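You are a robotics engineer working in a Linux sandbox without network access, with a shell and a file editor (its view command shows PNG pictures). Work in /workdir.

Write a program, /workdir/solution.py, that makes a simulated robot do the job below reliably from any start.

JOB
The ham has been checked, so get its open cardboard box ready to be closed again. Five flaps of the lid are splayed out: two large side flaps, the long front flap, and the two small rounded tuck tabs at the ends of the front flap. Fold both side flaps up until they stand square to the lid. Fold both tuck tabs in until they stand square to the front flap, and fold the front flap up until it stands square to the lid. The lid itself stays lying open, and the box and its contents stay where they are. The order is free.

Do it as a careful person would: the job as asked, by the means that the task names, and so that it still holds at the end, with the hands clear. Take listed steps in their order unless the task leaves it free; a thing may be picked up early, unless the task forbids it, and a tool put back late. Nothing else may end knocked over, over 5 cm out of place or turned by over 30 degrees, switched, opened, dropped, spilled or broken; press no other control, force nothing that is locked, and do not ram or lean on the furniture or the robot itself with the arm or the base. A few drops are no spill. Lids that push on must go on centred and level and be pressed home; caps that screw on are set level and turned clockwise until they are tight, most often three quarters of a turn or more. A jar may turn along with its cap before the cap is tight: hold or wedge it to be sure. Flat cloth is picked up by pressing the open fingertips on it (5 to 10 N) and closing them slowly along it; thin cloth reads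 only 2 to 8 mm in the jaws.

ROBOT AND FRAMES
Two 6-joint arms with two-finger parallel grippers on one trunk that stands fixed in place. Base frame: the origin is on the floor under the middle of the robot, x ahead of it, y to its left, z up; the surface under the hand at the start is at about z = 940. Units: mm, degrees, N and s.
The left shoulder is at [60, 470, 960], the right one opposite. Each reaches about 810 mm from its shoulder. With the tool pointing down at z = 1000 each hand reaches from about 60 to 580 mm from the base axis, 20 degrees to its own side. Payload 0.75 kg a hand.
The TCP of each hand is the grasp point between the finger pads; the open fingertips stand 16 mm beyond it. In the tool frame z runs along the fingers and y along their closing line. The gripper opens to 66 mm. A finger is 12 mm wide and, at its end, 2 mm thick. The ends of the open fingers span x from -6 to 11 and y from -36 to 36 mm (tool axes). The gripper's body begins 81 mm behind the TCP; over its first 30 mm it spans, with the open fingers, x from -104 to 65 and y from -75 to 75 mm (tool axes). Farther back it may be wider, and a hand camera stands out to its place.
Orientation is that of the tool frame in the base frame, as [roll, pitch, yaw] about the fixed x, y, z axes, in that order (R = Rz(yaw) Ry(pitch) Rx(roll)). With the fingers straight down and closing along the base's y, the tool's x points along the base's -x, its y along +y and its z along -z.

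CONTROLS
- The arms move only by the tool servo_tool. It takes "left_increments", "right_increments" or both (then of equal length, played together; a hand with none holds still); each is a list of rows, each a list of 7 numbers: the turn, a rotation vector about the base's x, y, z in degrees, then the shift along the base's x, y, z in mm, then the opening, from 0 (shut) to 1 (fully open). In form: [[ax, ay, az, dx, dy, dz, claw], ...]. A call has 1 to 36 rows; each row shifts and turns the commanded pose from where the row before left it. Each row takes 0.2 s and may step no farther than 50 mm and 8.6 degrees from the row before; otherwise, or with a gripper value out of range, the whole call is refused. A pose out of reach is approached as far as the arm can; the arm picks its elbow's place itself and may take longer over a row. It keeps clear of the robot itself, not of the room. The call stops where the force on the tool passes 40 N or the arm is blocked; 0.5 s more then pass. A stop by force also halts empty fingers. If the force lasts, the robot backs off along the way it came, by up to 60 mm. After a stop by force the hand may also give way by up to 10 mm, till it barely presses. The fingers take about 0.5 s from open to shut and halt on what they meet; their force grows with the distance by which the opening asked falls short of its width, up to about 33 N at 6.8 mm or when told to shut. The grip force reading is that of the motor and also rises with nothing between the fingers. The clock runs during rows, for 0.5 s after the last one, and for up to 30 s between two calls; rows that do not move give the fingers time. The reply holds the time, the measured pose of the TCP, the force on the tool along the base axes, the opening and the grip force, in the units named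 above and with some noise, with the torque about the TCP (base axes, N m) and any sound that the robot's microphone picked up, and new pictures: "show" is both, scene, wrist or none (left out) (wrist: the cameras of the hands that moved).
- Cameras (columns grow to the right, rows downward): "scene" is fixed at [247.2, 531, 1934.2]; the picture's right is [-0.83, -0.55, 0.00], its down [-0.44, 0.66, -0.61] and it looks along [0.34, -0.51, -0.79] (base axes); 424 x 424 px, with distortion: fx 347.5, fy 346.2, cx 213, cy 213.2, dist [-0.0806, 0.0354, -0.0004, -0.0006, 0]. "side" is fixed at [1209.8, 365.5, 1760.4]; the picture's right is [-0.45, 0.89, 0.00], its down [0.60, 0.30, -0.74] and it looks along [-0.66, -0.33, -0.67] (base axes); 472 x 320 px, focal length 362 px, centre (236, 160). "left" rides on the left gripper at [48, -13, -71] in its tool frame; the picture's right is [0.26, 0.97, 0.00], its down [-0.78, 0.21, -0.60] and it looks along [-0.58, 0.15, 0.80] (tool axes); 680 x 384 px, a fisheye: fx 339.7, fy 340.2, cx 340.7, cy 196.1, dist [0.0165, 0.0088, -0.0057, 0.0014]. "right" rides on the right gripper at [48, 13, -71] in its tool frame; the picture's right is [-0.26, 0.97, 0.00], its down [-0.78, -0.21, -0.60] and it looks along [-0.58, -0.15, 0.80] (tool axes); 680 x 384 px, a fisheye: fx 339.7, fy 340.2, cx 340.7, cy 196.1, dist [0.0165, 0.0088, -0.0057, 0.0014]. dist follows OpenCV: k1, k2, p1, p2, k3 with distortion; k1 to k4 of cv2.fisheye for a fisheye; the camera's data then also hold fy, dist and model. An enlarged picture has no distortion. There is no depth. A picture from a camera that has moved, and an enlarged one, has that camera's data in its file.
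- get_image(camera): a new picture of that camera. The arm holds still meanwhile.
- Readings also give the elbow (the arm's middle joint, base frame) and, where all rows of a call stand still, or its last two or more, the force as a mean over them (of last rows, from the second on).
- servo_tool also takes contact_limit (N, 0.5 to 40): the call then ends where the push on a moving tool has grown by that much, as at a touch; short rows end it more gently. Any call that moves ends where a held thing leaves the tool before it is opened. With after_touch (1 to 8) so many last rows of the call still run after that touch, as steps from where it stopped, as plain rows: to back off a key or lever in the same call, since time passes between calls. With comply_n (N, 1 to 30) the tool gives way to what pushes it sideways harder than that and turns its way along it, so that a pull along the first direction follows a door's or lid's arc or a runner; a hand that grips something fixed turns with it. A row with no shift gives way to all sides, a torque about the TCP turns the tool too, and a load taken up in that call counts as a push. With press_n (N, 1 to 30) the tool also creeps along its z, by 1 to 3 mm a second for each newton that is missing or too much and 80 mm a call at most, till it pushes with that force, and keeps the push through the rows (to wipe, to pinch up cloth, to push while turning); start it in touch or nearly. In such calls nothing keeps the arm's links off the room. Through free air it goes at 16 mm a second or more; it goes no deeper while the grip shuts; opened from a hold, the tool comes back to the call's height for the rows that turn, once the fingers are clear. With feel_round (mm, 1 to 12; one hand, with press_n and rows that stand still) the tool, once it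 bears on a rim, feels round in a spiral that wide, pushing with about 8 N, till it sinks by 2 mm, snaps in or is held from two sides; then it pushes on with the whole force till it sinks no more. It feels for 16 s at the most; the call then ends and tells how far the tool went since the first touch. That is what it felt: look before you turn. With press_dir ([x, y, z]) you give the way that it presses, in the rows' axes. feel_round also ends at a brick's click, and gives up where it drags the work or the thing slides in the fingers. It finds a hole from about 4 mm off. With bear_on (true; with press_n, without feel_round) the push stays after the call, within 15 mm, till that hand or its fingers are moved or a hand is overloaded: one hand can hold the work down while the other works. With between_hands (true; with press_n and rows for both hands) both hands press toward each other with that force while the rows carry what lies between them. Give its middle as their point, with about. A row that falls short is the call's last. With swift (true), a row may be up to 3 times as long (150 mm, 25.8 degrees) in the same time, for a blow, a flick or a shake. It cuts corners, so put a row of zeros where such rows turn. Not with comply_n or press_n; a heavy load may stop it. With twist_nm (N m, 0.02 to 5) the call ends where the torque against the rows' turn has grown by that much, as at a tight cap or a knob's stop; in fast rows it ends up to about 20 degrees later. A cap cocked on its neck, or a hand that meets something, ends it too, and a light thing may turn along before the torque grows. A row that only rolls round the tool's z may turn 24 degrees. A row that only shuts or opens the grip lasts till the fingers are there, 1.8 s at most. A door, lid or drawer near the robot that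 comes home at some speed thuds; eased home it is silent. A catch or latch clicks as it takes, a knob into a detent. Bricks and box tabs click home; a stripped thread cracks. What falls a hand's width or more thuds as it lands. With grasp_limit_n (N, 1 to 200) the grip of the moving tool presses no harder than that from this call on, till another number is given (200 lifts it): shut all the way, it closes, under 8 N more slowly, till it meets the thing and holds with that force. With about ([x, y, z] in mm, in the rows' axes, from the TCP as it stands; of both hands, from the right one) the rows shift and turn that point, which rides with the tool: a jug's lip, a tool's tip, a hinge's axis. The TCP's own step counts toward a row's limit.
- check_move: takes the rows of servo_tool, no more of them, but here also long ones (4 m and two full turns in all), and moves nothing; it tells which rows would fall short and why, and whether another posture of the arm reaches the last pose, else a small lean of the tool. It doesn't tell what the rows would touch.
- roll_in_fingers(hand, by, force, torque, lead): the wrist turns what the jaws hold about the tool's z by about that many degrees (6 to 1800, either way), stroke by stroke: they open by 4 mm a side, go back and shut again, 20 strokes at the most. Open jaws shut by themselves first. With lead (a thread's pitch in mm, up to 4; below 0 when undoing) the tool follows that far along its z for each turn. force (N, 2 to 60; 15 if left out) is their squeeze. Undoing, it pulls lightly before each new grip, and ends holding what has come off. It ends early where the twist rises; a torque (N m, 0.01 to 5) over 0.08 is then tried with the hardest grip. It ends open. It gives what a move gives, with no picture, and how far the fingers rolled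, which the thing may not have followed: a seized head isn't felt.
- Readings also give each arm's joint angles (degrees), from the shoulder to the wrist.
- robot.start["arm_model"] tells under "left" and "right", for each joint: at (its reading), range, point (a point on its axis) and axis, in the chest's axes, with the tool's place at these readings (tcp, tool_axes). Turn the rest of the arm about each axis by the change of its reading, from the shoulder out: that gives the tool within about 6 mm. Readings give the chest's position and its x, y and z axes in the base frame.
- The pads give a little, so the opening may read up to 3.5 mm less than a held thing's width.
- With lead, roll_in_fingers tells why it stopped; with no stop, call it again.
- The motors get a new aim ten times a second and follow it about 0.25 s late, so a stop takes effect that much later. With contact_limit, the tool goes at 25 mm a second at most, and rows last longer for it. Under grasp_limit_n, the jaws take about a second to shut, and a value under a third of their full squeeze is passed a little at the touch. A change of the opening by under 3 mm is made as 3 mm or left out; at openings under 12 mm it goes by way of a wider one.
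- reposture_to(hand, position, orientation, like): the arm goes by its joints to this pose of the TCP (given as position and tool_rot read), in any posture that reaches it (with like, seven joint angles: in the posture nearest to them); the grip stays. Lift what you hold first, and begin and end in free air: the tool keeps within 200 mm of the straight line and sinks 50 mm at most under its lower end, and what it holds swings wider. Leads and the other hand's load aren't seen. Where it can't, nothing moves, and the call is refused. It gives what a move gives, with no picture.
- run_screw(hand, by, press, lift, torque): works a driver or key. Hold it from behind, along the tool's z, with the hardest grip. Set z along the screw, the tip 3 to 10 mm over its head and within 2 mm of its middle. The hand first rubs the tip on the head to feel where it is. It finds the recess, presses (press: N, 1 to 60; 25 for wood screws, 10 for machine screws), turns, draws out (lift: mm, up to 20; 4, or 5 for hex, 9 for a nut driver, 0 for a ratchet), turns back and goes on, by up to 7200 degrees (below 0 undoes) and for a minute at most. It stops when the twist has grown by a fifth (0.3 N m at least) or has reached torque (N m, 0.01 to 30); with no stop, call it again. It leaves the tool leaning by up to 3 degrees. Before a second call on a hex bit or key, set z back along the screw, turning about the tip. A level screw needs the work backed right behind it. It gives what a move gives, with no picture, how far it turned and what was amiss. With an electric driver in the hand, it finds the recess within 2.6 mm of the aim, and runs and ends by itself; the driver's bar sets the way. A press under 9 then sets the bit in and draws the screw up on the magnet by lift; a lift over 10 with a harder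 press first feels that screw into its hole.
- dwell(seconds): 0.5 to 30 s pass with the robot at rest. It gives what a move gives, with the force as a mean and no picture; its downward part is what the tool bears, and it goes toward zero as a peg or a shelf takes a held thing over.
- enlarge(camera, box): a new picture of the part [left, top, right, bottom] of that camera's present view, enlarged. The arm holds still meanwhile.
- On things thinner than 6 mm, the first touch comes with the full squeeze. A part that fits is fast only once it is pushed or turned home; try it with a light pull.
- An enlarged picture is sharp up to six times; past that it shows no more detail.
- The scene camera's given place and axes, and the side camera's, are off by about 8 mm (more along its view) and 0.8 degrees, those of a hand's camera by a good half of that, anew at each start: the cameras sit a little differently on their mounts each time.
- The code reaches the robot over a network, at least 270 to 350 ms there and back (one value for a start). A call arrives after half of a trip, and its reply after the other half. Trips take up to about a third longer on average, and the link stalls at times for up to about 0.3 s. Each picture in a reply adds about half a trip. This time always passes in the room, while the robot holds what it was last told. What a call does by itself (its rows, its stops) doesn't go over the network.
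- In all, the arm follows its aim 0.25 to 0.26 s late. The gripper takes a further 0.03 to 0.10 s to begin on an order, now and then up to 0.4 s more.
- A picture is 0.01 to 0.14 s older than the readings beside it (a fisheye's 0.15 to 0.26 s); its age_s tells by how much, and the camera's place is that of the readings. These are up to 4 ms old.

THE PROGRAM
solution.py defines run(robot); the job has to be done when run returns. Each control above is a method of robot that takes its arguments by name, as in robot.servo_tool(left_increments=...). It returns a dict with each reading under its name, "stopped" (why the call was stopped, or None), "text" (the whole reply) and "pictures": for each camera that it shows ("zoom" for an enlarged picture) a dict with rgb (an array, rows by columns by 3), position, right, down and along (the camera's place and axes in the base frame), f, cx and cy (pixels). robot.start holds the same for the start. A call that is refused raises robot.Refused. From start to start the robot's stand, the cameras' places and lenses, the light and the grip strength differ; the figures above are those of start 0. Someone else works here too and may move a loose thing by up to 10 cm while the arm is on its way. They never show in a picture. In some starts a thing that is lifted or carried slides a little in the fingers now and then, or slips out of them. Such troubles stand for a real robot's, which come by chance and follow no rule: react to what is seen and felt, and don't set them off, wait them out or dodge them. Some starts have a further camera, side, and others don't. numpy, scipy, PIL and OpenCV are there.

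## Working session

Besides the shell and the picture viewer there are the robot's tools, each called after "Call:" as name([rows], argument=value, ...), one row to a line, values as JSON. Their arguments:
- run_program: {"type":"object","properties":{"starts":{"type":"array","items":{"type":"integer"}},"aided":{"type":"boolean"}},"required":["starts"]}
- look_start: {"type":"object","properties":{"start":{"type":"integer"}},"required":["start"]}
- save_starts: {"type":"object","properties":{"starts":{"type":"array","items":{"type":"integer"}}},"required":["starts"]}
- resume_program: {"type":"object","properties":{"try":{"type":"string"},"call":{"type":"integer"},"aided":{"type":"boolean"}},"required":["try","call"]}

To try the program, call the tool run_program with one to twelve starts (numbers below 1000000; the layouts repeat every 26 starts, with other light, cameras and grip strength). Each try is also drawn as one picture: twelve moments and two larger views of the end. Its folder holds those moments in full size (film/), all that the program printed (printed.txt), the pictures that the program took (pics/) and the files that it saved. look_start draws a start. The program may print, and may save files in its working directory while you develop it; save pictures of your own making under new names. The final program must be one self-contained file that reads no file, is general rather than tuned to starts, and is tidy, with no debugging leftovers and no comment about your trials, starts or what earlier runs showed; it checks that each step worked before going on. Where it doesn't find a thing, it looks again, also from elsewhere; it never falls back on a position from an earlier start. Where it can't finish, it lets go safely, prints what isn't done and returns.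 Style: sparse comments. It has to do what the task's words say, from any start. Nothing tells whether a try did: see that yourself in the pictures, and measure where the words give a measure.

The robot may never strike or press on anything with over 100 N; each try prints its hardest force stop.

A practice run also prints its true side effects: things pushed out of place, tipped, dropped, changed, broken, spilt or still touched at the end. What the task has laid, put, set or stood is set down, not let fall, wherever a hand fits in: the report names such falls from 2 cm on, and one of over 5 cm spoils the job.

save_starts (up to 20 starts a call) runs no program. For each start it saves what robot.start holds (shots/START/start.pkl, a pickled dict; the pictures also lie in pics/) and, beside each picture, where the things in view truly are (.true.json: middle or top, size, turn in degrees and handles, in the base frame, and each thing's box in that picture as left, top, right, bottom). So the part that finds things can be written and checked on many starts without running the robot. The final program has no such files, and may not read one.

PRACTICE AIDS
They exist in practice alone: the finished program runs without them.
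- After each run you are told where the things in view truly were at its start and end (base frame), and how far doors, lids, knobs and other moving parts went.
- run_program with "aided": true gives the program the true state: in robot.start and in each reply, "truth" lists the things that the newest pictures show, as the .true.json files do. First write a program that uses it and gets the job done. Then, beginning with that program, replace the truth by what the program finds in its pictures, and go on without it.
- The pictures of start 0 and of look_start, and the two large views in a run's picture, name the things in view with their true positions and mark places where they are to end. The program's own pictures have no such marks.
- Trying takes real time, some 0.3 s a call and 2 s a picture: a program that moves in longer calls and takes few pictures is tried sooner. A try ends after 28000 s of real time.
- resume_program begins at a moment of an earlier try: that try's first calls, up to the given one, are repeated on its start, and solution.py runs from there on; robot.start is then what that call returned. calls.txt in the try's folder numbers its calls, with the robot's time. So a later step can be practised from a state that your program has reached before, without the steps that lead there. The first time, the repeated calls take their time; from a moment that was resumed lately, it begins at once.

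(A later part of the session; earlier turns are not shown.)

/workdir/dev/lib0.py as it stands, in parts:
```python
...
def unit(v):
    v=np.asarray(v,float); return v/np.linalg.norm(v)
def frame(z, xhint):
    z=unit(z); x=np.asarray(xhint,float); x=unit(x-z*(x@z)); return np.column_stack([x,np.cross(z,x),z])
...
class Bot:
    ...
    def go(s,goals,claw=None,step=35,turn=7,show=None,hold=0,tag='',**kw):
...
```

```bash
cd /workdir; cut -c1-330 runs/004_start0/printed.txt; ls runs/004_start0 runs/004_start0/*/; cat runs/004_start0/calls.txt | cut -c1-200
```

```text
[{'name': 'near side flap', 'centre': [762.0, 353.0, 1071.0], 'moves': 'turns', 'axis': [-0.96, 0.0, -0.29], 'pivot': [916.0, 299.0, 1085.0], 'now': 60.1, 'shut_open': [0.0, 80.0]}, {'name': 'far side flap', 'centre': [762.0, -353.0, 1071.0], 'moves': 'turns', 'axis': [0.96, 0.0, 0.29], 'pivot': [916.0, -299.0, 1085.0], 'now': 6
pre left t 3.3 cmd [ 500.  520. 1150.] err [-2.6 -0.2 -4.9] [-0.4  1.1  0.2] F [-11.9, -10.0, -6.4] gap 0.0 None {'near side': 60.1, 'far side': 60.1, 'near tab': 60.0, 'far tab': 60.0, 'front': 20.8, 'clear document bag': None}
time: 3.3
left_position: [497.4, 519.8, 1145.1]
left_tool_rot: [-175.9, 75.0, 132.8]
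left_contact_force: [-11.9, -10.0, -6.4]
left_ft_torque: [0.2, 0.07, 0.26]
left_finger_gap: 0.0
left_gripper_force: 25.4
left_joint angles: [-32.3, 4.1, 0.0, 97.1, 76.4, 81.1, -98.3]
left_elbow: [128.1, 513.0, 1255.0]
right_position: [300.8, -470.1, 1158.2]
right_tool_rot: [179.9, -0.3, 179.8]
right_contact_force: [1.3, -0.1, 0.4]
right_ft_torque: [0.1, 0.05, 0.03]
right_finger_gap: 65.9
right_gripper_force: 0.1
right_joint angles: [-0.1, -19.2, 0.0, 90.7, 0.1, 108.8, 0.2]
right_elbow: [17.0, -470.0, 1262.9]
left joints allow a turn about the tool's z of: [70.0, -270.0]
chest position: [-0.0, 0.0, 959.9]
chest axes: [[1.0, 0.0, 0.0], [0.0, 1.0, 0.0], [0.0, 0.0, 1.0]]
still left t 4.8 cmd [ 500.  520. 1150.] err [-1.6  0.1 -4.7] [-0.6  0.9  0.2] F [-11.0, -8.6, -4.9] gap 0.0 None 
still left t 5.8 cmd [ 500.  520. 1150.] err [-1.5  0.2 -4.4] [-0.6  0.8  0.3] F [-10.2, -7.5, -3.1] gap 0.0 None 
under left t 8.5 cmd [ 671.8  411.2 1027.6] err [-0.7  1.6 -5.4] [-0.2  0.3 -0. ] F [6.5, 2.5, 4.1] gap 0.0 None {'near side': 60.1, 'far side': 60.1, 'near tab': 60.0, 'far tab': 60.0, 'front': 20.8, 'small air cushion': None, 'clear document bag': None, 'delivery note': None, 'box lid': 196.8}
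push 70 left t 10.3 cmd [ 664.5  405.6 1052. ] err [  3.3   2.1 -24.3] [-0.7  2.   0.2] F [22.0, 5.3, -3.1] gap 0.0 None {'near side': 60.1, 'far side': 60.1, 'near tab': 60.0, 'far tab': 60.0, 'front': 20.8, 'small air cushion': None, 'clear document bag': None, 'delivery note': None, 'box lid': 196.8}
push 55 left t 12.0 cmd [ 657.8  393.5 1074.2] err [  4.5   3.1 -24.3] [-0.6  2.   0.1] F [22.0, 5.5, -2.6] gap 0.0 None {'near side': 57.3, 'far side': 60.1, 'near tab': 60.0, 'far tab': 60.0, 'front': 20.8, 'small air cushion': None, 'clear document bag': None, 'delivery note': None, 'box lid': 196.8}
push 40 left t 13.6 cmd [ 652.2  375.9 1092.6] err [  5.6   3.6 -23.8] [-0.5  2.   0.3] F [23.3, 4.1, -1.9] gap 0.0 None {'near side': 43.1, 'far side': 60.2, 'near tab': 48.9, 'far tab': 60.0, 'front': 20.5, 'small air cushion': None, 'clear document bag': None, 'delivery note': None, 'box lid': 196.7}
push 25 left t 15.3 cmd [ 648.1  353.9 1106. ] err [  6.4   3.9 -24.4] [-0.5  2.   0.2] F [19.3, 2.4, 0.0] gap 0.0 None {'near side': 29.4, 'far side': 60.2, 'near tab': 34.4, 'far tab': 60.1, 'front': 20.0, 'small air cushion': None, 'box lid': 196.7, 'clear document bag': None, 'delivery note': None}
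push 10 left t 17.0 cmd [ 645.9  329.  1113.5] err [  6.1   3.9 -25. ] [-0.4  2.2 -0. ] F [15.3, 2.2, -1.3] gap 0.0 None {'near side': 10.1, 'far side': 60.2, 'near tab': 17.8, 'far tab': 60.1, 'front': 19.9, 'small air cushion': None, 'box lid': 196.7, 'clear document bag': None, 'delivery note': None}
push 0 left t 18.4 cmd [ 645.4  311.6 1115. ] err [  7.4  10.3 -24.2] [0.2 1.6 0.5] F [19.1, 5.1, -0.7] gap 0.0 None {'near side': 1.6, 'far side': 60.2, 'near tab': 10.8, 'far tab': 60.1, 'front': 19.8, 'small air cushion': None, 'box lid': 196.8, 'clear document bag': None, 'delivery note': None}
push -5 left t 19.7 cmd [ 645.5  302.9 1114.6] err [  4.8   3.2 -23.9] [ 0.1  1.9 -0.2] F [15.7, 1.2, 0.0] gap 0.0 None {'near side': -10.6, 'far side': 60.3, 'near tab': 0.4, 'far tab': 60.1, 'front': 18.2, 'small air cushion': None, 'box lid': 197.1}
push -10 left t 20.9 cmd [ 645.9  294.2 1113.5] err [  4.1   3.5 -22.5] [ 0.1  1.8 -0.1] F [15.7, 0.5, 0.9] gap 0.0 None {'near side': -16.7, 'far side': 60.3, 'near tab': -5.5, 'far tab': 60.1, 'front': 18.2, 'small air cushion': None, 'box lid': 197.0}
push -15 left t 22.2 cmd [ 646.4  285.7 1111.7] err [  3.3   3.1 -20.2] [ 0.1  1.6 -0.2] F [7.8, 2.2, 0.4] gap 0.0 None {'near side': -23.5, 'far side': 60.3, 'near tab': -11.6, 'far tab': 60.1, 'front': 18.2, 'box lid': 197.0, 'small air cushion': None}
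time: 22.2
left_position: [649.7, 288.8, 1091.5]
left_tool_rot: [-175.4, 74.3, 132.9]
left_contact_force: [7.8, 2.2, 0.4]
left_ft_torque: [0.08, 0.03, -0.37]
left_finger_gap: 0.0
left_gripper_force: 25.4
left_joint angles: [3.6, 24.5, 0.0, 77.7, 79.7, 46.8, -90.7]
left_elbow: [237.9, 459.0, 1207.9]
right_position: [300.7, -470.2, 1158.1]
right_tool_rot: [180.0, -0.3, 179.8]
right_contact_force: [0.9, -0.4, 0.0]
right_ft_torque: [0.06, 0.02, -0.04]
right_finger_gap: 65.9
right_gripper_force: 0.0
right_joint angles: [-0.1, -19.2, 0.0, 90.8, 0.0, 108.8, 0.1]
right_elbow: [17.0, -470.0, 1262.9]
left joints allow a turn about the tool's z of: [80.0, -260.0]
chest position: [-0.0, 0.0, 959.9]
chest axes: [[1.0, 0.0, 0.0], [0.0, 1.0, 0.0], [0.0, 0.0, 1.0]]
back left t 24.7 cmd [ 646.4  355.7 1111.7] err [  2.6  -1.  -19.7] [-0.7  2.  -0.1] F [1.2, -1.0, -3.8] gap 0.0 None {'near side': -23.7, 'far side': 60.4, 'near tab': -11.8, 'far tab': 60.1, 'front': 18.2, 'small air cushion': None, 'box lid': 197.0, 'clear document bag': None, 'delivery note': None}
{'near side': -23.7, 'far side': 60.4, 'near tab': -11.8, 'far tab': 60.1, 'front': 18.2, 'small air cushion': None, 'box lid': 197.0, 'clear document bag': None, 'delivery note': None}
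{'near side': -23.7, 'far side': 60.4, 'near tab': -11.8, 'far tab': 60.1, 'front': 18.2, 'small air cushion': None, 'box lid': 197.0, 'clear document bag': None, 'delivery note': None}
{'near side': -23.7, 'far side': 60.4, 'near tab': -11.8, 'far tab': 60.1, 'front': 18.2, 'small air cushion': None, 'box lid': 197.0, 'clear document bag': None, 'delivery note': None}
runs/004_start0:
calls.txt
film
film.png
pics
printed.txt
solution.py

runs/004_start0/film/:
00_0s.png
01_9s.png
02_10s.png
03_14s.png
04_17s.png
05_20s.png
06_21s.png
07_25s.png
08_31s.png
09_38s.png
10_44s.png
11_44s.png

runs/004_start0/pics/:
000_left.json
000_left.png
000_right.json
000_right.png
000_scene.json
000_scene.png
000_side.json
000_side.png
001_left.json
001_left.png
001_scene.json
001_scene.png
004_left.json
004_left.png
004_scene.json
004_scene.png
005_scene.json
005_scene.png
006_scene.json
006_scene.png
007_scene.json
007_scene.png
008_scene.json
008_scene.png
009_scene.json
009_scene.png
010_scene.json
010_scene.png
011_scene.json
011_scene.png
012_scene.json
012_scene.png
013_scene.json
013_scene.png
014_left.json
014_left.png
014_scene.json
014_scene.png
017_scene.json
017_scene.png
020_scene.json
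020_scene.png
023_scene.json
023_scene.png
1 3.3 s servo_tool
2 4.8 s servo_tool
3 5.8 s servo_tool
4 8.5 s servo_tool
5 10.3 s servo_tool
6 12.0 s servo_tool
7 13.6 s servo_tool
8 15.3 s servo_tool
9 17.0 s servo_tool
10 18.4 s servo_tool
11 19.7 s servo_tool
12 20.9 s servo_tool
13 22.2 s servo_tool
14 24.7 s servo_tool
15 30.9 s dwell
16 31.3 s get_image
17 37.4 s dwell
18 37.7 s get_image
19 43.8 s dwell
20 44.2 s get_image
```

View /workdir/runs/004_start0/film.png

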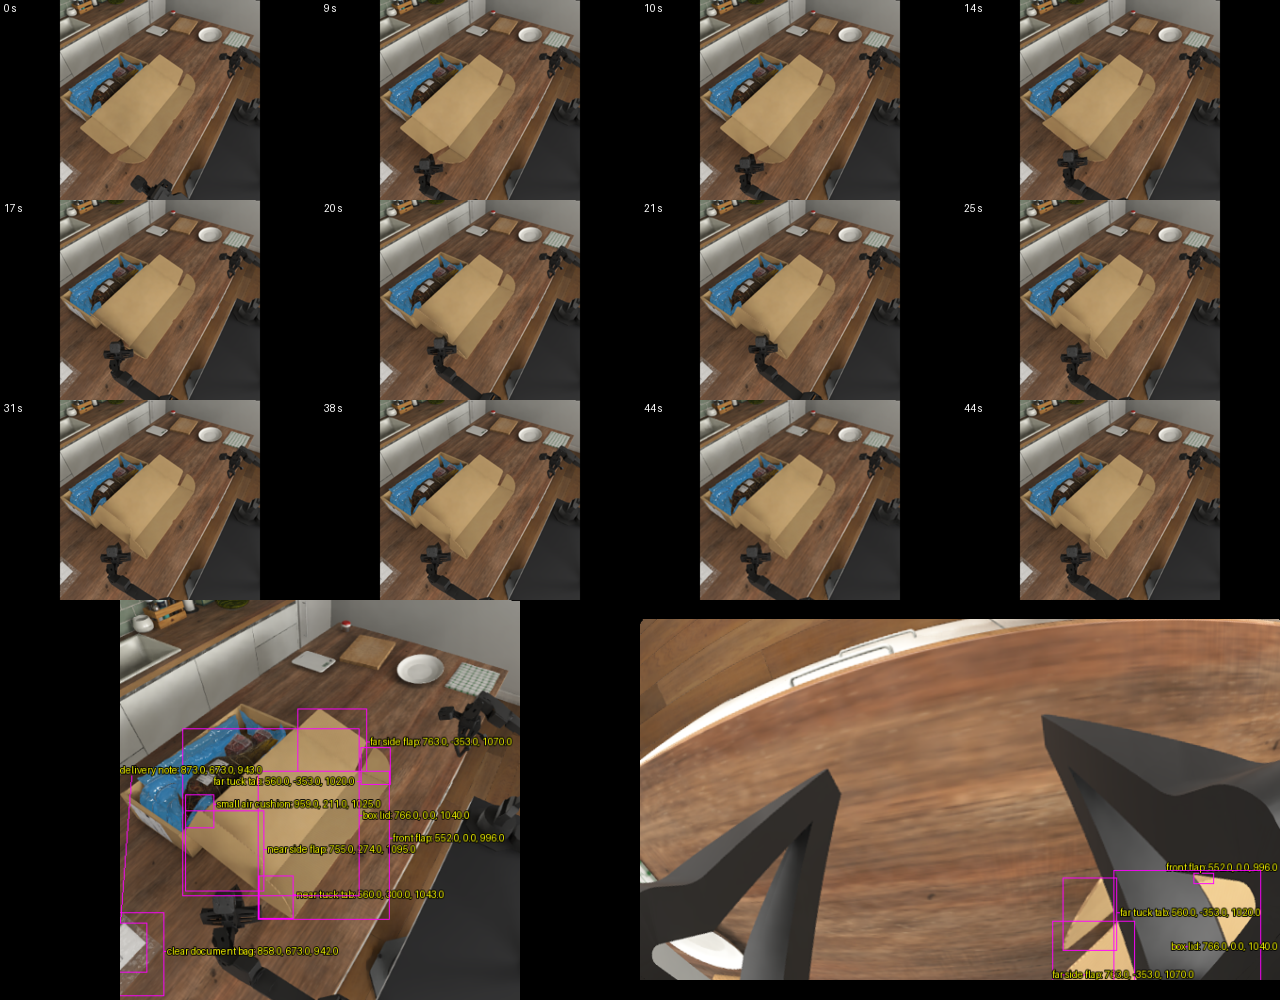

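```bash
cd /workdir; python3 -c "
import pickle
print([s for s in range(40) if 'side' not in pickle.load(open(f'shots/{s}/start.pkl','rb'))['pictures']])"
cat > dev/e2.py <<'EOF'
def run(robot):
    b=Bot(robot)
    out=[]
    for cam,box in (('scene',[0,100,300,400]),('scene',[40,230,190,380]),('scene',[110,290,190,360]),('scene',[170,100,300,230]),('side',[0,100,400,320]),('side',[260,180,400,320]),('side',[10,110,170,230])):
        r=robot.enlarge(camera=cam,box=box)
        z=r['pictures']['zoom']; print(r['time'],{k:(v if k!='rgb' else v.shape) for k,v in z.items()}, list(r.keys()))
        out.append(z)
    print(r['text'])
    G={}
    for h,s in (('left',1),('right',-1)):
        z=unit([0.3,-0.3*s,-1]); G[h]=[(np.array([430,380.*s,1250.]),frame(z,[-1,0.5*s,0]))]
    b.go(G,show='both')
    r=robot.enlarge(camera='left',box=[100,50,580,384]); z=r['pictures']['zoom']; print(r['time'],{k:(v if k!='rgb' else v.shape) for k,v in z.items()})
    G={}
    for h,s in (('left',1),('right',-1)):
        z=unit([1,-0.4*s,-0.5]); G[h]=[(np.array([450,400.*s,1250.]),frame(z,[0,0,-1]))]
    b.go(G,claw=0,show='both')
EOF
cat dev/lib0.py dev/e2.py > solution.py
```

```text
[]
```

Call:
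run_program(starts=[0])

```text
start 0: the program crashed; ended at 1 s after 1 calls; force stops 0; side effects: none; picture: runs/005_start0/film.png
truly, at the start (base frame, mm): near side flap middle [762.0, 353.0, 1071.0], turned to 60.1 degrees (shut 0.0, open 80.0); far side flap middle [762.0, -353.0, 1071.0], turned to 60.1 degrees (shut 0.0, open 80.0); near tuck tab middle [561.0, 353.0, 1023.0], turned to 60.0 degrees (shut 0.0, open 80.0); far tuck tab middle [561.0, -353.0, 1023.0], turned to 60.0 degrees (shut 0.0, open 80.0); front flap middle [552.0, 0.0, 999.0], turned to 20.8 degrees (shut 90.0, open 21.0)
truly, at the end (base frame, mm): near side flap middle [762.0, 353.0, 1071.0], turned to 60.1 degrees (shut 0.0, open 80.0); far side flap middle [762.0, -353.0, 1071.0], turned to 60.1 degrees (shut 0.0, open 80.0); near tuck tab middle [561.0, 353.0, 1023.0], turned to 60.0 degrees (shut 0.0, open 80.0); far tuck tab middle [561.0, -353.0, 1023.0], turned to 60.0 degrees (shut 0.0, open 80.0); front flap middle [552.0, 0.0, 999.0], turned to 20.8 degrees (shut 90.0, open 21.0)
truly, parts that move: near side flap turns from 0 (shut) to 80 (open) degrees: 60.1 at the start, 60.1 to 60.1 on the way, 60.1 at the end; far side flap turns from 0 (shut) to 80 (open) degrees: 60.1 at the start, 60.1 to 60.1 on the way, 60.1 at the end; near tuck tab turns from 0 (shut) to 80 (open) degrees: 60 at the start, 60 to 60 on the way, 60 at the end; far tuck tab turns from 0 (shut) to 80 (open) degrees: 60 at the start, 60 to 60 on the way, 60 at the end; front flap turns from 90 (shut) to 21 (open) degrees: 20.8 at the start, 20.8 to 20.8 on the way, 20.8 at the end
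Traceback (most recent call last):
  File "solution.py", line 56, in run
    z=r['pictures']['zoom']; print(r['time'],{k:(v if k!='rgb' else v.shape) for k,v in z.items()}, list(r.keys()))
                                   ~^^^^^^^^
KeyError: 'time'
```

```bash
cd /workdir; sed -i "s/print(r\['time'\],/print(/g" dev/e2.py; cat dev/lib0.py dev/e2.py > solution.py
```

```text
(no output)
```

Call:
run_program(starts=[0], aided=true)

```text
start 0: the program ran to its end; ended at 10 s after 10 calls; force stops 0; side effects: none; picture: runs/006_start0/film.png
truly, at the start (base frame, mm): near side flap middle [762.0, 353.0, 1071.0], turned to 60.1 degrees (shut 0.0, open 80.0); far side flap middle [762.0, -353.0, 1071.0], turned to 60.1 degrees (shut 0.0, open 80.0); near tuck tab middle [561.0, 353.0, 1023.0], turned to 60.0 degrees (shut 0.0, open 80.0); far tuck tab middle [561.0, -353.0, 1023.0], turned to 60.0 degrees (shut 0.0, open 80.0); front flap middle [552.0, 0.0, 999.0], turned to 20.8 degrees (shut 90.0, open 21.0)
truly, at the end (base frame, mm): near side flap middle [762.0, 353.0, 1071.0], turned to 60.1 degrees (shut 0.0, open 80.0); far side flap middle [762.0, -353.0, 1071.0], turned to 60.1 degrees (shut 0.0, open 80.0); near tuck tab middle [561.0, 353.0, 1023.0], turned to 60.0 degrees (shut 0.0, open 80.0); far tuck tab middle [561.0, -353.0, 1023.0], turned to 60.0 degrees (shut 0.0, open 80.0); front flap middle [552.0, 0.0, 999.0], turned to 20.8 degrees (shut 90.0, open 21.0)
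truly, parts that move: near side flap turns from 0 (shut) to 80 (open) degrees: 60.1 at the start, 60.1 to 60.1 on the way, 60.1 at the end; far side flap turns from 0 (shut) to 80 (open) degrees: 60.1 at the start, 60.1 to 60.1 on the way, 60.1 at the end; near tuck tab turns from 0 (shut) to 80 (open) degrees: 60 at the start, 60 to 60 on the way, 60 at the end; far tuck tab turns from 0 (shut) to 80 (open) degrees: 60 at the start, 60 to 60 on the way, 60 at the end; front flap turns from 90 (shut) to 21 (open) degrees: 20.8 at the start, 20.8 to 20.8 on the way, 20.8 at the end
f its own', 'truth', 'pictures']
{'position': array([ 247.2,  531. , 1934.2]), 'right': array([-0.8347, -0.5508,  0.    ]), 'down': array([-0.4354,  0.6598, -0.6124]), 'along': array([ 0.3373, -0.5111, -0.7906]), 'f': 1115.2, 'cx': 140.0, 'cy': 369.4, 'age_s': 0.08, 'rgb': (424, 424, 3)} ['stopped', 'text', '3.21 times; it has an f, cx and cy of its own', 'truth', 'pictures']
{'position': array([1209.8,  365.5, 1760.4]), 'right': array([-0.4516,  0.8922,  0.    ]), 'down': array([ 0.5997,  0.3035, -0.7405]), 'along': array([-0.6607, -0.3344, -0.6721]), 'f': 427.5, 'cx': 278.5, 'cy': 131.2, 'age_s': 0.105, 'rgb': (320, 472, 3)} ['stopped', 'text', '1.18 times; it has an f, cx and cy of its own', 'truth', 'pictures']
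{'position': array([1209.8,  365.5, 1760.4]), 'right': array([-0.4516,  0.8922,  0.    ]), 'down': array([ 0.5997,  0.3035, -0.7405]), 'along': array([-0.6607, -0.3344, -0.6721]), 'f': 828.1, 'cx': 21.1, 'cy': -45.7, 'age_s': 0.055, 'rgb': (320, 472, 3)} ['stopped', 'text', '2.29 times; it has an f, cx and cy of its own', 'truth', 'pictures']
{'position': array([1209.8,  365.5, 1760.4]), 'right': array([-0.4516,  0.8922,  0.    ]), 'down': array([ 0.5997,  0.3035, -0.7405]), 'along': array([-0.6607, -0.3344, -0.6721]), 'f': 966.1, 'cx': 625.3, 'cy': 133.3, 'age_s': 0.061, 'rgb': (320, 472, 3)} ['stopped', 'text', '2.67 times; it has an f, cx and cy of its own', 'truth', 'pictures']
2.67 times; it has an f, cx and cy of its own
 left t 5.9 cmd [ 430.  380. 1250.] err [ 0.4  0.7 -1.2] [0.  0.5 0.7] F [-16.3, 1.8, -21.1] gap 65.9 None {'near side': 60.1, 'far side': 60.1, 'near tab': 60.0, 'far tab': 60.0, 'front': 20.8}
 right t 5.9 cmd [ 430. -380. 1250.] err [-1.2 -2.7 -1.9] [ 0.1  0.3 -0.8] F [-15.1, -2.0, -18.8] gap 65.9 None {'near side': 60.1, 'far side': 60.1, 'near tab': 60.0, 'far tab': 60.0, 'front': 20.8}
{'position': array([ 366.3,  404. , 1298.6]), 'right': array([ 0.2009,  0.9536, -0.2243]), 'down': array([0.5935, 0.0637, 0.8023]), 'along': array([ 0.7793, -0.2943, -0.5531]), 'f': 354.9, 'cx': 341.3, 'cy': 304.8, 'age_s': 0.18, 'rgb': (680, 680, 3)}
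 left t 9.3 cmd [ 450.  400. 1250.] err [ 5.6 -0.1 -6.9] [ 0.2  1.3 -0.4] F [10.8, -1.1, 10.9] gap 0.0 None {'near side': 60.1, 'far side': 60.1, 'near tab': 60.0, 'far tab': 60.0, 'front': 20.8}
 right t 9.3 cmd [ 450. -400. 1250.] err [ 4.9  0.8 -8.2] [-0.2  1.3  0.3] F [10.8, 1.2, 9.5] gap 0.0 None {'near side': 60.1, 'far side': 60.1, 'near tab': 60.0, 'far tab': 60.0, 'front': 20.8}
```

```bash
cd /workdir; head -4 runs/006_start0/printed.txt | cut -c1-400; ls runs/006_start0/pics | grep png; python3 -c "
import cv2,numpy as np
d='runs/006_start0/pics/'
import glob
f=sorted(glob.glob(d+'*zoom*.png'))
ims=[cv2.imread(x) for x in f]
print([i.shape for i in ims])
M=np.vstack([np.hstack(ims[:2]),np.hstack(ims[2:4])])
cv2.imwrite('tmp/a.png',cv2.resize(M,None,fx=1.6,fy=1.6,interpolation=cv2.INTER_CUBIC))
M=np.vstack([np.hstack(ims[4:6]),np.hstack([ims[6],ims[6]*0])])
cv2.imwrite('tmp/b.png',cv2.resize(M,None,fx=1.6,fy=1.6,interpolation=cv2.INTER_CUBIC))
l=[cv2.imread(x) for x in sorted(glob.glob(d+'*left.png'))[1:]];r=[cv2.imread(x) for x in sorted(glob.glob(d+'*right.png'))[1:]]
cv2.imwrite('tmp/c.png',np.vstack([np.hstack([a,b]) for a,b in zip(l,r)]))
"
```

```text
{'position': array([ 247.2,  531. , 1934.2]), 'right': array([-0.8347, -0.5508,  0.    ]), 'down': array([-0.4354,  0.6598, -0.6124]), 'along': array([ 0.3373, -0.5111, -0.7906]), 'f': 471.6, 'cx': 301.5, 'cy': 158.9, 'age_s': 0.108, 'rgb': (424, 424, 3)} ['stopped', 'text', '1.36 times; it has an f, cx and cy of its own', 'truth', 'pictures']
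{'position': array([ 247.2,  531. , 1934.2]), 'right': array([-0.8347, -0.5508,  0.    ]), 'down': array([-0.4354,  0.6598, -0.6124]), 'along': array([ 0.3373, -0.5111, -0.7906]), 'f': 943.7, 'cx': 485.6, 'cy': -46.0, 'age_s': 0.057, 'rgb': (424, 424, 3)} ['stopped', 'text', '2.72 times; it has an f, cx and cy of its own', 'truth', 'pictures']
{'position': array([ 247.2,  531. , 1934.2]), 'right': array([-0.8347, -0.5508,  0.    ]), 'down': array([-0.4354,  0.6598, -0.6124]), 'along': array([ 0.3373, -0.5111, -0.7906]), 'f': 1798.8, 'cx': 543.4, 'cy': -377.7, 'age_s': 0.074, 'rgb': (424, 424, 3)} ['stopped', 'text', '5.18 times; it has an f, cx and cy of its own', 'truth', 'pictures']
{'position': array([ 247.2,  531. , 1934.2]), 'right': array([-0.8347, -0.5508,  0.    ]), 'down': array([-0.4354,  0.6598, -0.6124]), 'along': array([ 0.3373, -0.5111, -0.7906]), 'f': 1115.2, 'cx': 140.0, 'cy': 369.4, 'age_s': 0.08, 'rgb': (424, 424, 3)} ['stopped', 'text', '3.21 times; it has an f, cx and cy of its own', 'truth', 'pictures']
000_left.png
000_right.png
000_scene.png
000_side.png
001_zoom.png
002_zoom.png
003_zoom.png
004_zoom.png
005_zoom.png
006_zoom.png
007_zoom.png
008_left.png
008_right.png
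008_scene.png
009_zoom.png
010_left.png
010_right.png
010_scene.png
[(424, 424, 3), (424, 424, 3), (424, 424, 3), (424, 424, 3), (320, 472, 3), (320, 472, 3), (320, 472, 3), (680, 680, 3)]
```

View /workdir/tmp/a.png

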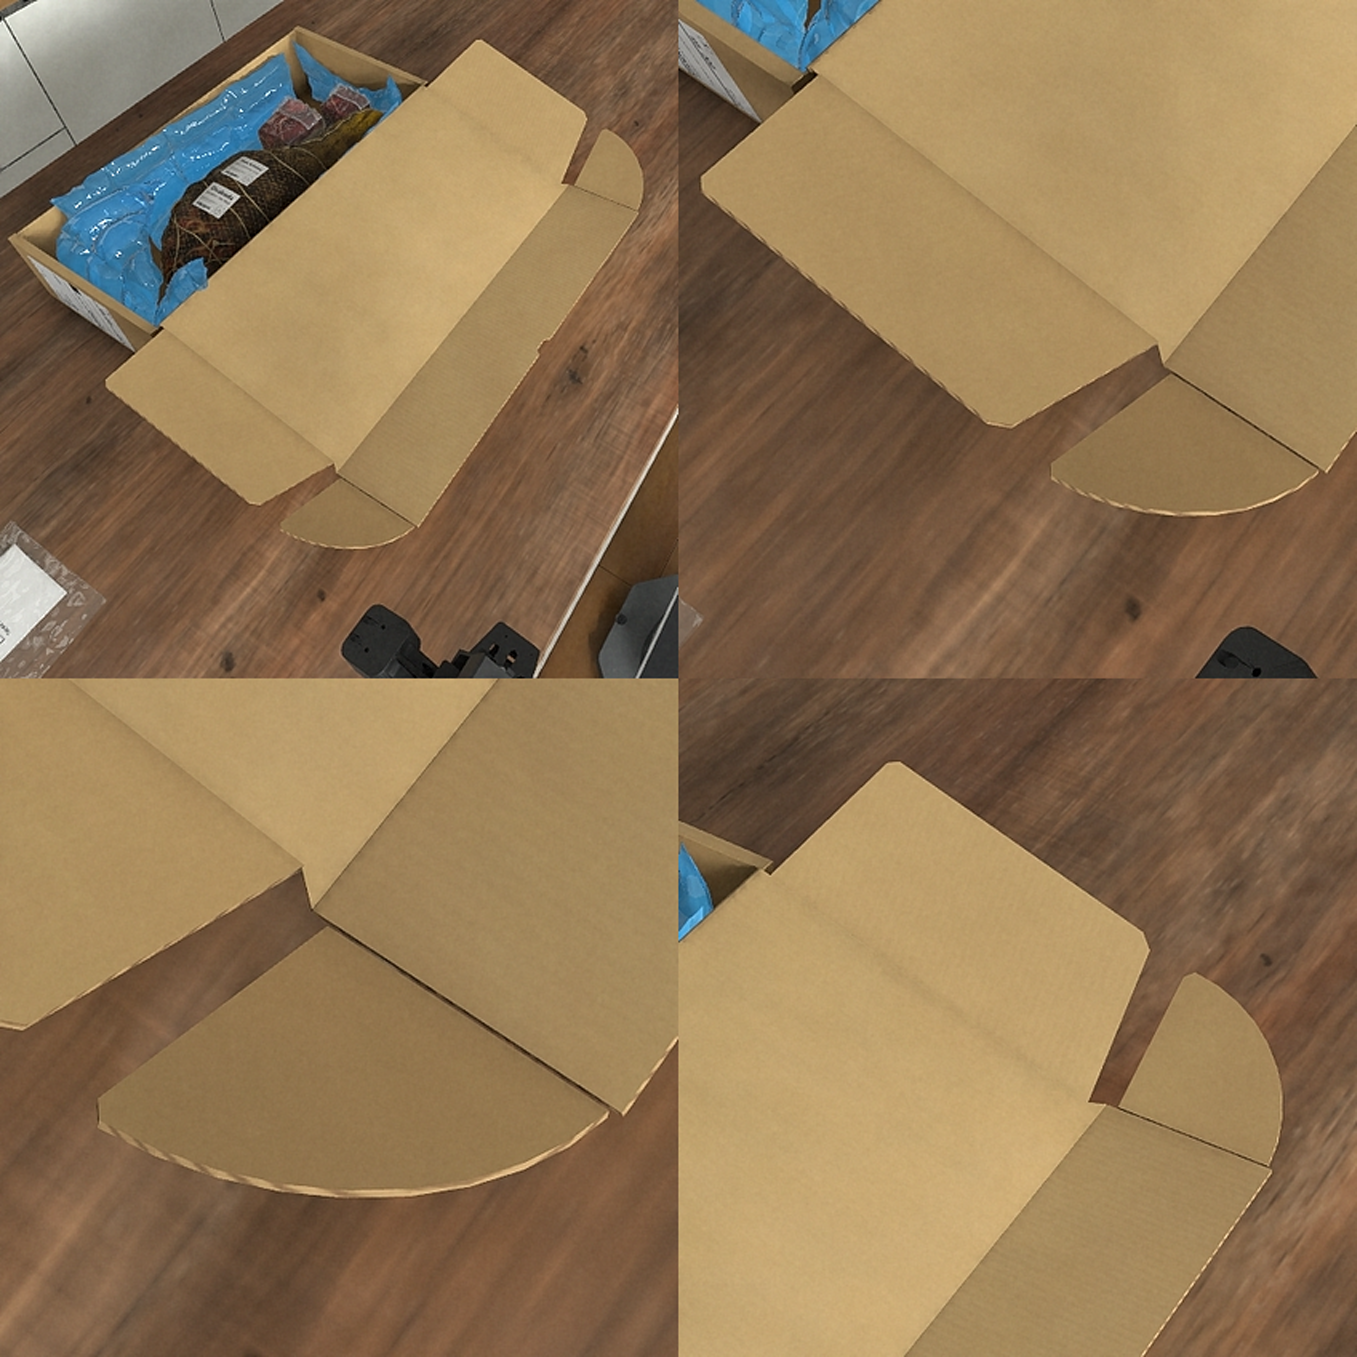

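View /workdir/tmp/b.png

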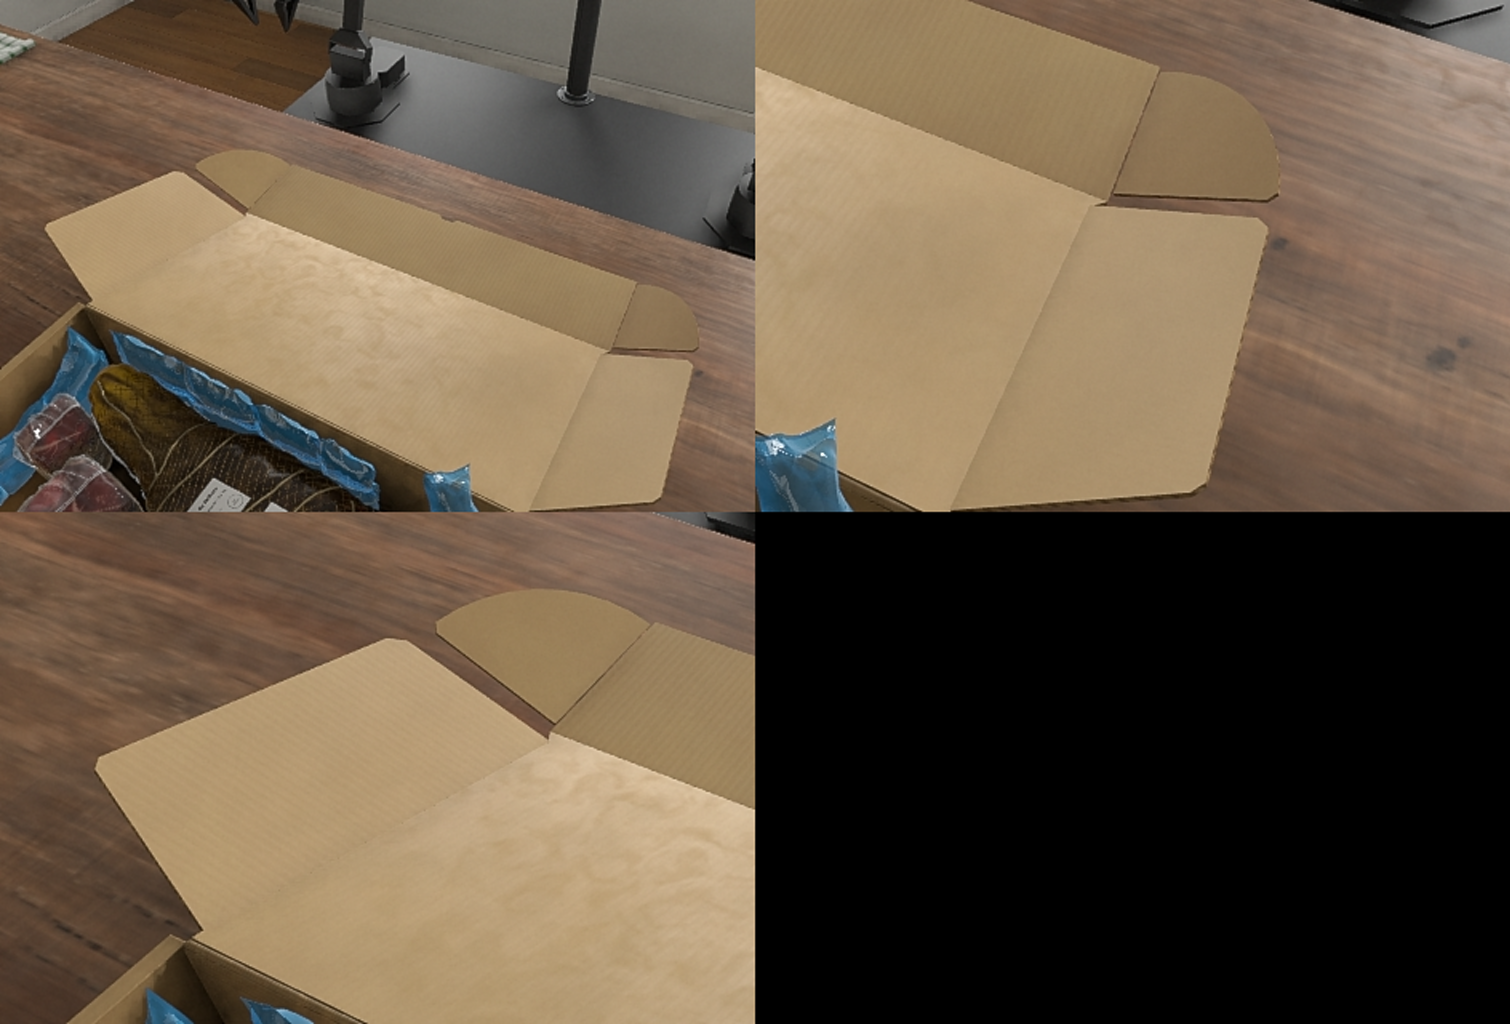

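View /workdir/tmp/c.png

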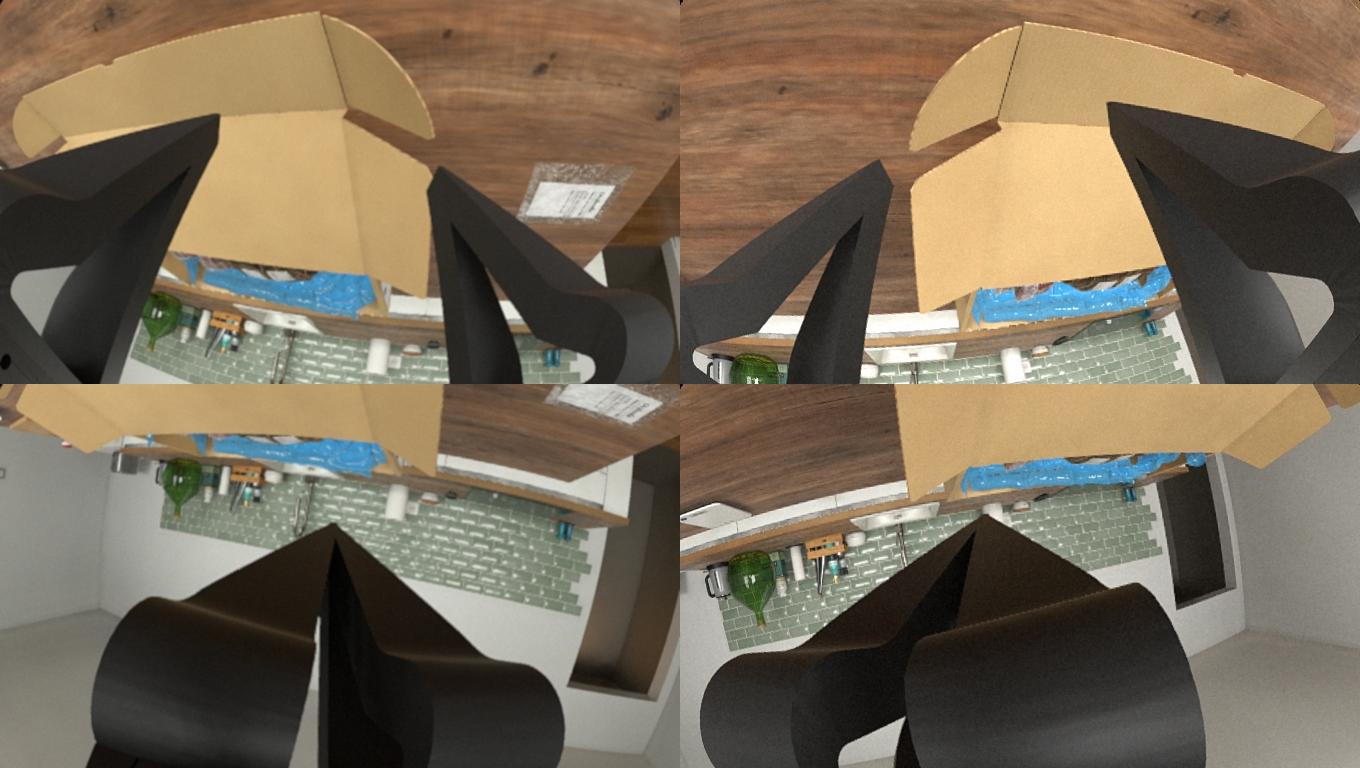

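```bash
cd /workdir; cat > dev/geo0.py <<'EOF'
import json,numpy as np
from scipy.optimize import least_squares
from scipy.spatial.transform import Rotation as Rot
d='runs/006_start0/pics/'
cam={i:json.load(open(d+'%03d_zoom.json'%i)) for i in range(1,8)}
off={1:(0,0),2:(678.4,0),3:(0,678.4),4:(678.4,678.4),5:(0,0),6:(755.2,0),7:(0,512)}
# name -> panel, initial (a,b)
P={'s_rb':('s',305,0),'s_rt1':('s',290,118),'s_rt2':('s',282,125),'s_ft2':('s',30,125),'s_ft1':('s',22,118),'s_fb':('s',12,0),
   'f_h':('f',0,310),'f_c':('f',130,310),'t_b':('t',8,0),'t_t1':('t',10,92),'t_t2':('t',16,98),'t_o':('t',125,0),'l_r':('l',312,300)}
obs=[(2,1,'s_rt1',702,175),(2,1,'s_rt2',703,195),(2,1,'s_ft2',988,424),(2,1,'s_ft1',1007,428),(2,1,'s_fb',1157,345),(2,1,'f_h',1165,367),(2,1,'t_b',1172,377),(2,1,'t_t1',1051,463),(2,1,'t_t2',1052,479),(2,1,'t_o',1318,470),(2,1,'f_c',1327,473),(2,1,'s_rb',818,76),(2,1,'l_r',811,70),
(3,1,'s_fb',301,866),(3,1,'f_h',312,907),(3,1,'t_b',327,926),(3,1,'t_t1',99,1099),(3,1,'t_t2',99,1126),(3,1,'t_o',608,1113),(3,1,'f_c',624,1113),(3,1,'s_ft1',24,1028),
(4,-1,'s_rb',773,874),(4,-1,'s_rt1',885,764),(4,-1,'s_rt2',899,761),(4,-1,'s_ft2',1143,932),(4,-1,'s_ft1',1149,950),(4,-1,'s_fb',1088,1102),(4,-1,'f_h',1107,1104),(4,-1,'t_b',1119,1107),(4,-1,'t_t1',1184,977),(4,-1,'t_t2',1196,972),(4,-1,'t_o',1269,1164),(4,-1,'f_c',1272,1169),
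(6,1,'s_fb',1096,206),(6,1,'f_h',1110,203),(6,1,'t_b',1115,194),(6,1,'t_t1',1270,201),(6,1,'t_t2',1278,195),(6,1,'t_o',1160,72),(6,1,'f_c',1160,67),(6,1,'s_ft1',1260,219),(6,1,'s_ft2',1268,228),(6,1,'s_rt2',1209,484),(6,1,'s_rt1',1197,492),(6,1,'s_rb',950,510),
(7,-1,'s_rb',203,930),(7,-1,'s_rt1',96,770),(7,-1,'s_rt2',99,758),(7,-1,'s_ft2',387,638),(7,-1,'s_ft1',407,640),(7,-1,'s_fb',549,739),(7,-1,'f_h',551,730),(7,-1,'t_b',555,723),(7,-1,'t_t1',437,633),(7,-1,'t_t2',437,622),(7,-1,'t_o',650,625),(7,-1,'f_c',655,622),(7,-1,'l_r',192,936)]
a=np.radians(16.8);U=np.array([np.cos(a),0,np.sin(a)]);V=np.array([0,1.,0]);N=np.cross(U,V);O=np.array([617,0,995.])
def pt(pan,a,b,s):
    sa=np.radians(60.1);f=np.radians(20.8);ta=np.radians(60)
    F=-U*np.cos(f)+N*np.sin(f);G=U*np.sin(f)+N*np.cos(f)
    if pan=='s':return O+U*a+s*V*(299+b*np.sin(sa))+N*b*np.cos(sa)
    if pan=='l':return O+U*a+s*V*b
    if pan=='f':return O+F*a+s*V*b
    return O+F*a+s*V*(310.5+b*np.sin(ta))+G*b*np.cos(ta)
names=list(P)
def res(x):
    r=[]
    for i,s,n,u,v in obs:
        c=cam[i];k=0 if i<5 else 6
        R=Rot.from_rotvec(x[k:k+3]).as_matrix()@np.column_stack([c['right'],c['down'],c['along']]);C=np.array(c['position'])+x[k+3:k+6]
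        j=12+2*names.index(n);q=R.T@(pt(P[n][0],x[j],x[j+1],s)-C)
        r+=[(c['f']*q[0]/q[2]+c['cx']-(u-off[i][0])/1.6),(c['f']*q[1]/q[2]+c['cy']-(v-off[i][1])/1.6)]
    r+=[x[12+2*names.index('f_h')]*3,(x[13+2*names.index('f_h')]-310.5)*3]
    r+=list(x[0:3]/0.03)+list(x[3:6]/20)+list(x[6:9]/0.03)+list(x[9:12]/20)
    return r
x0=np.r_[np.zeros(12),np.ravel([P[n][1:] for n in names])]
s=least_squares(res,x0);print(np.std(s.fun));print(np.degrees(s.x[:3]),s.x[3:6],np.degrees(s.x[6:9]),s.x[9:12])
for i,n in enumerate(names):print(n,np.round(s.x[12+2*i:14+2*i],1))
# tab rim
x=s.x;c=cam[3];R=Rot.from_rotvec(x[:3]).as_matrix()@np.column_stack([c['right'],c['down'],c['along']]);C=np.array(c['position'])+x[3:6]
for u,v in [(99,1126),(150,1150),(220,1176),(290,1190),(360,1194),(430,1189),(500,1172),(560,1146),(608,1113)]:
    ray=R@np.array([(u/1.6-c['cx'])/c['f'],((v-678.4)/1.6-c['cy'])/c['f'],1]);p0=pt('t',0,0,1)
    print(np.round(np.linalg.solve(np.column_stack([pt('t',1,0,1)-p0,pt('t',0,1,1)-p0,-ray]),C-p0)[:2],1))
EOF
python3 dev/geo0.py
```

```text
0.8634672159585223
[-0.61620821 -0.53585974 -0.23794712] [-3.67240574 -0.40272681  6.25849078] [-0.01530379 -0.04401196 -0.030472  ] [ 3.64906089 -3.61854393  0.79572273]
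s_rb [303.6   2.4]
s_rt1 [283.5 121.8]
s_rt2 [276.  128.3]
s_ft2 [ 53.4 127.9]
s_ft1 [ 42.1 120.9]
s_fb [12.1  3.2]
f_h [  0.  310.2]
f_c [132.3 309.6]
t_b [8.8 1.8]
t_t1 [  9.6 109.7]
t_t2 [ 16.8 116.5]
t_o [127.9   1.8]
l_r [310.6 301.9]
[ 17.3 117.3]
[ 34.9 113.6]
[ 57.  106.6]
[75.8 96.3]
[92.1 82.9]
[106.4  66.6]
[117.9  46.2]
[125.2  24.4]
[128.2   2.2]
```

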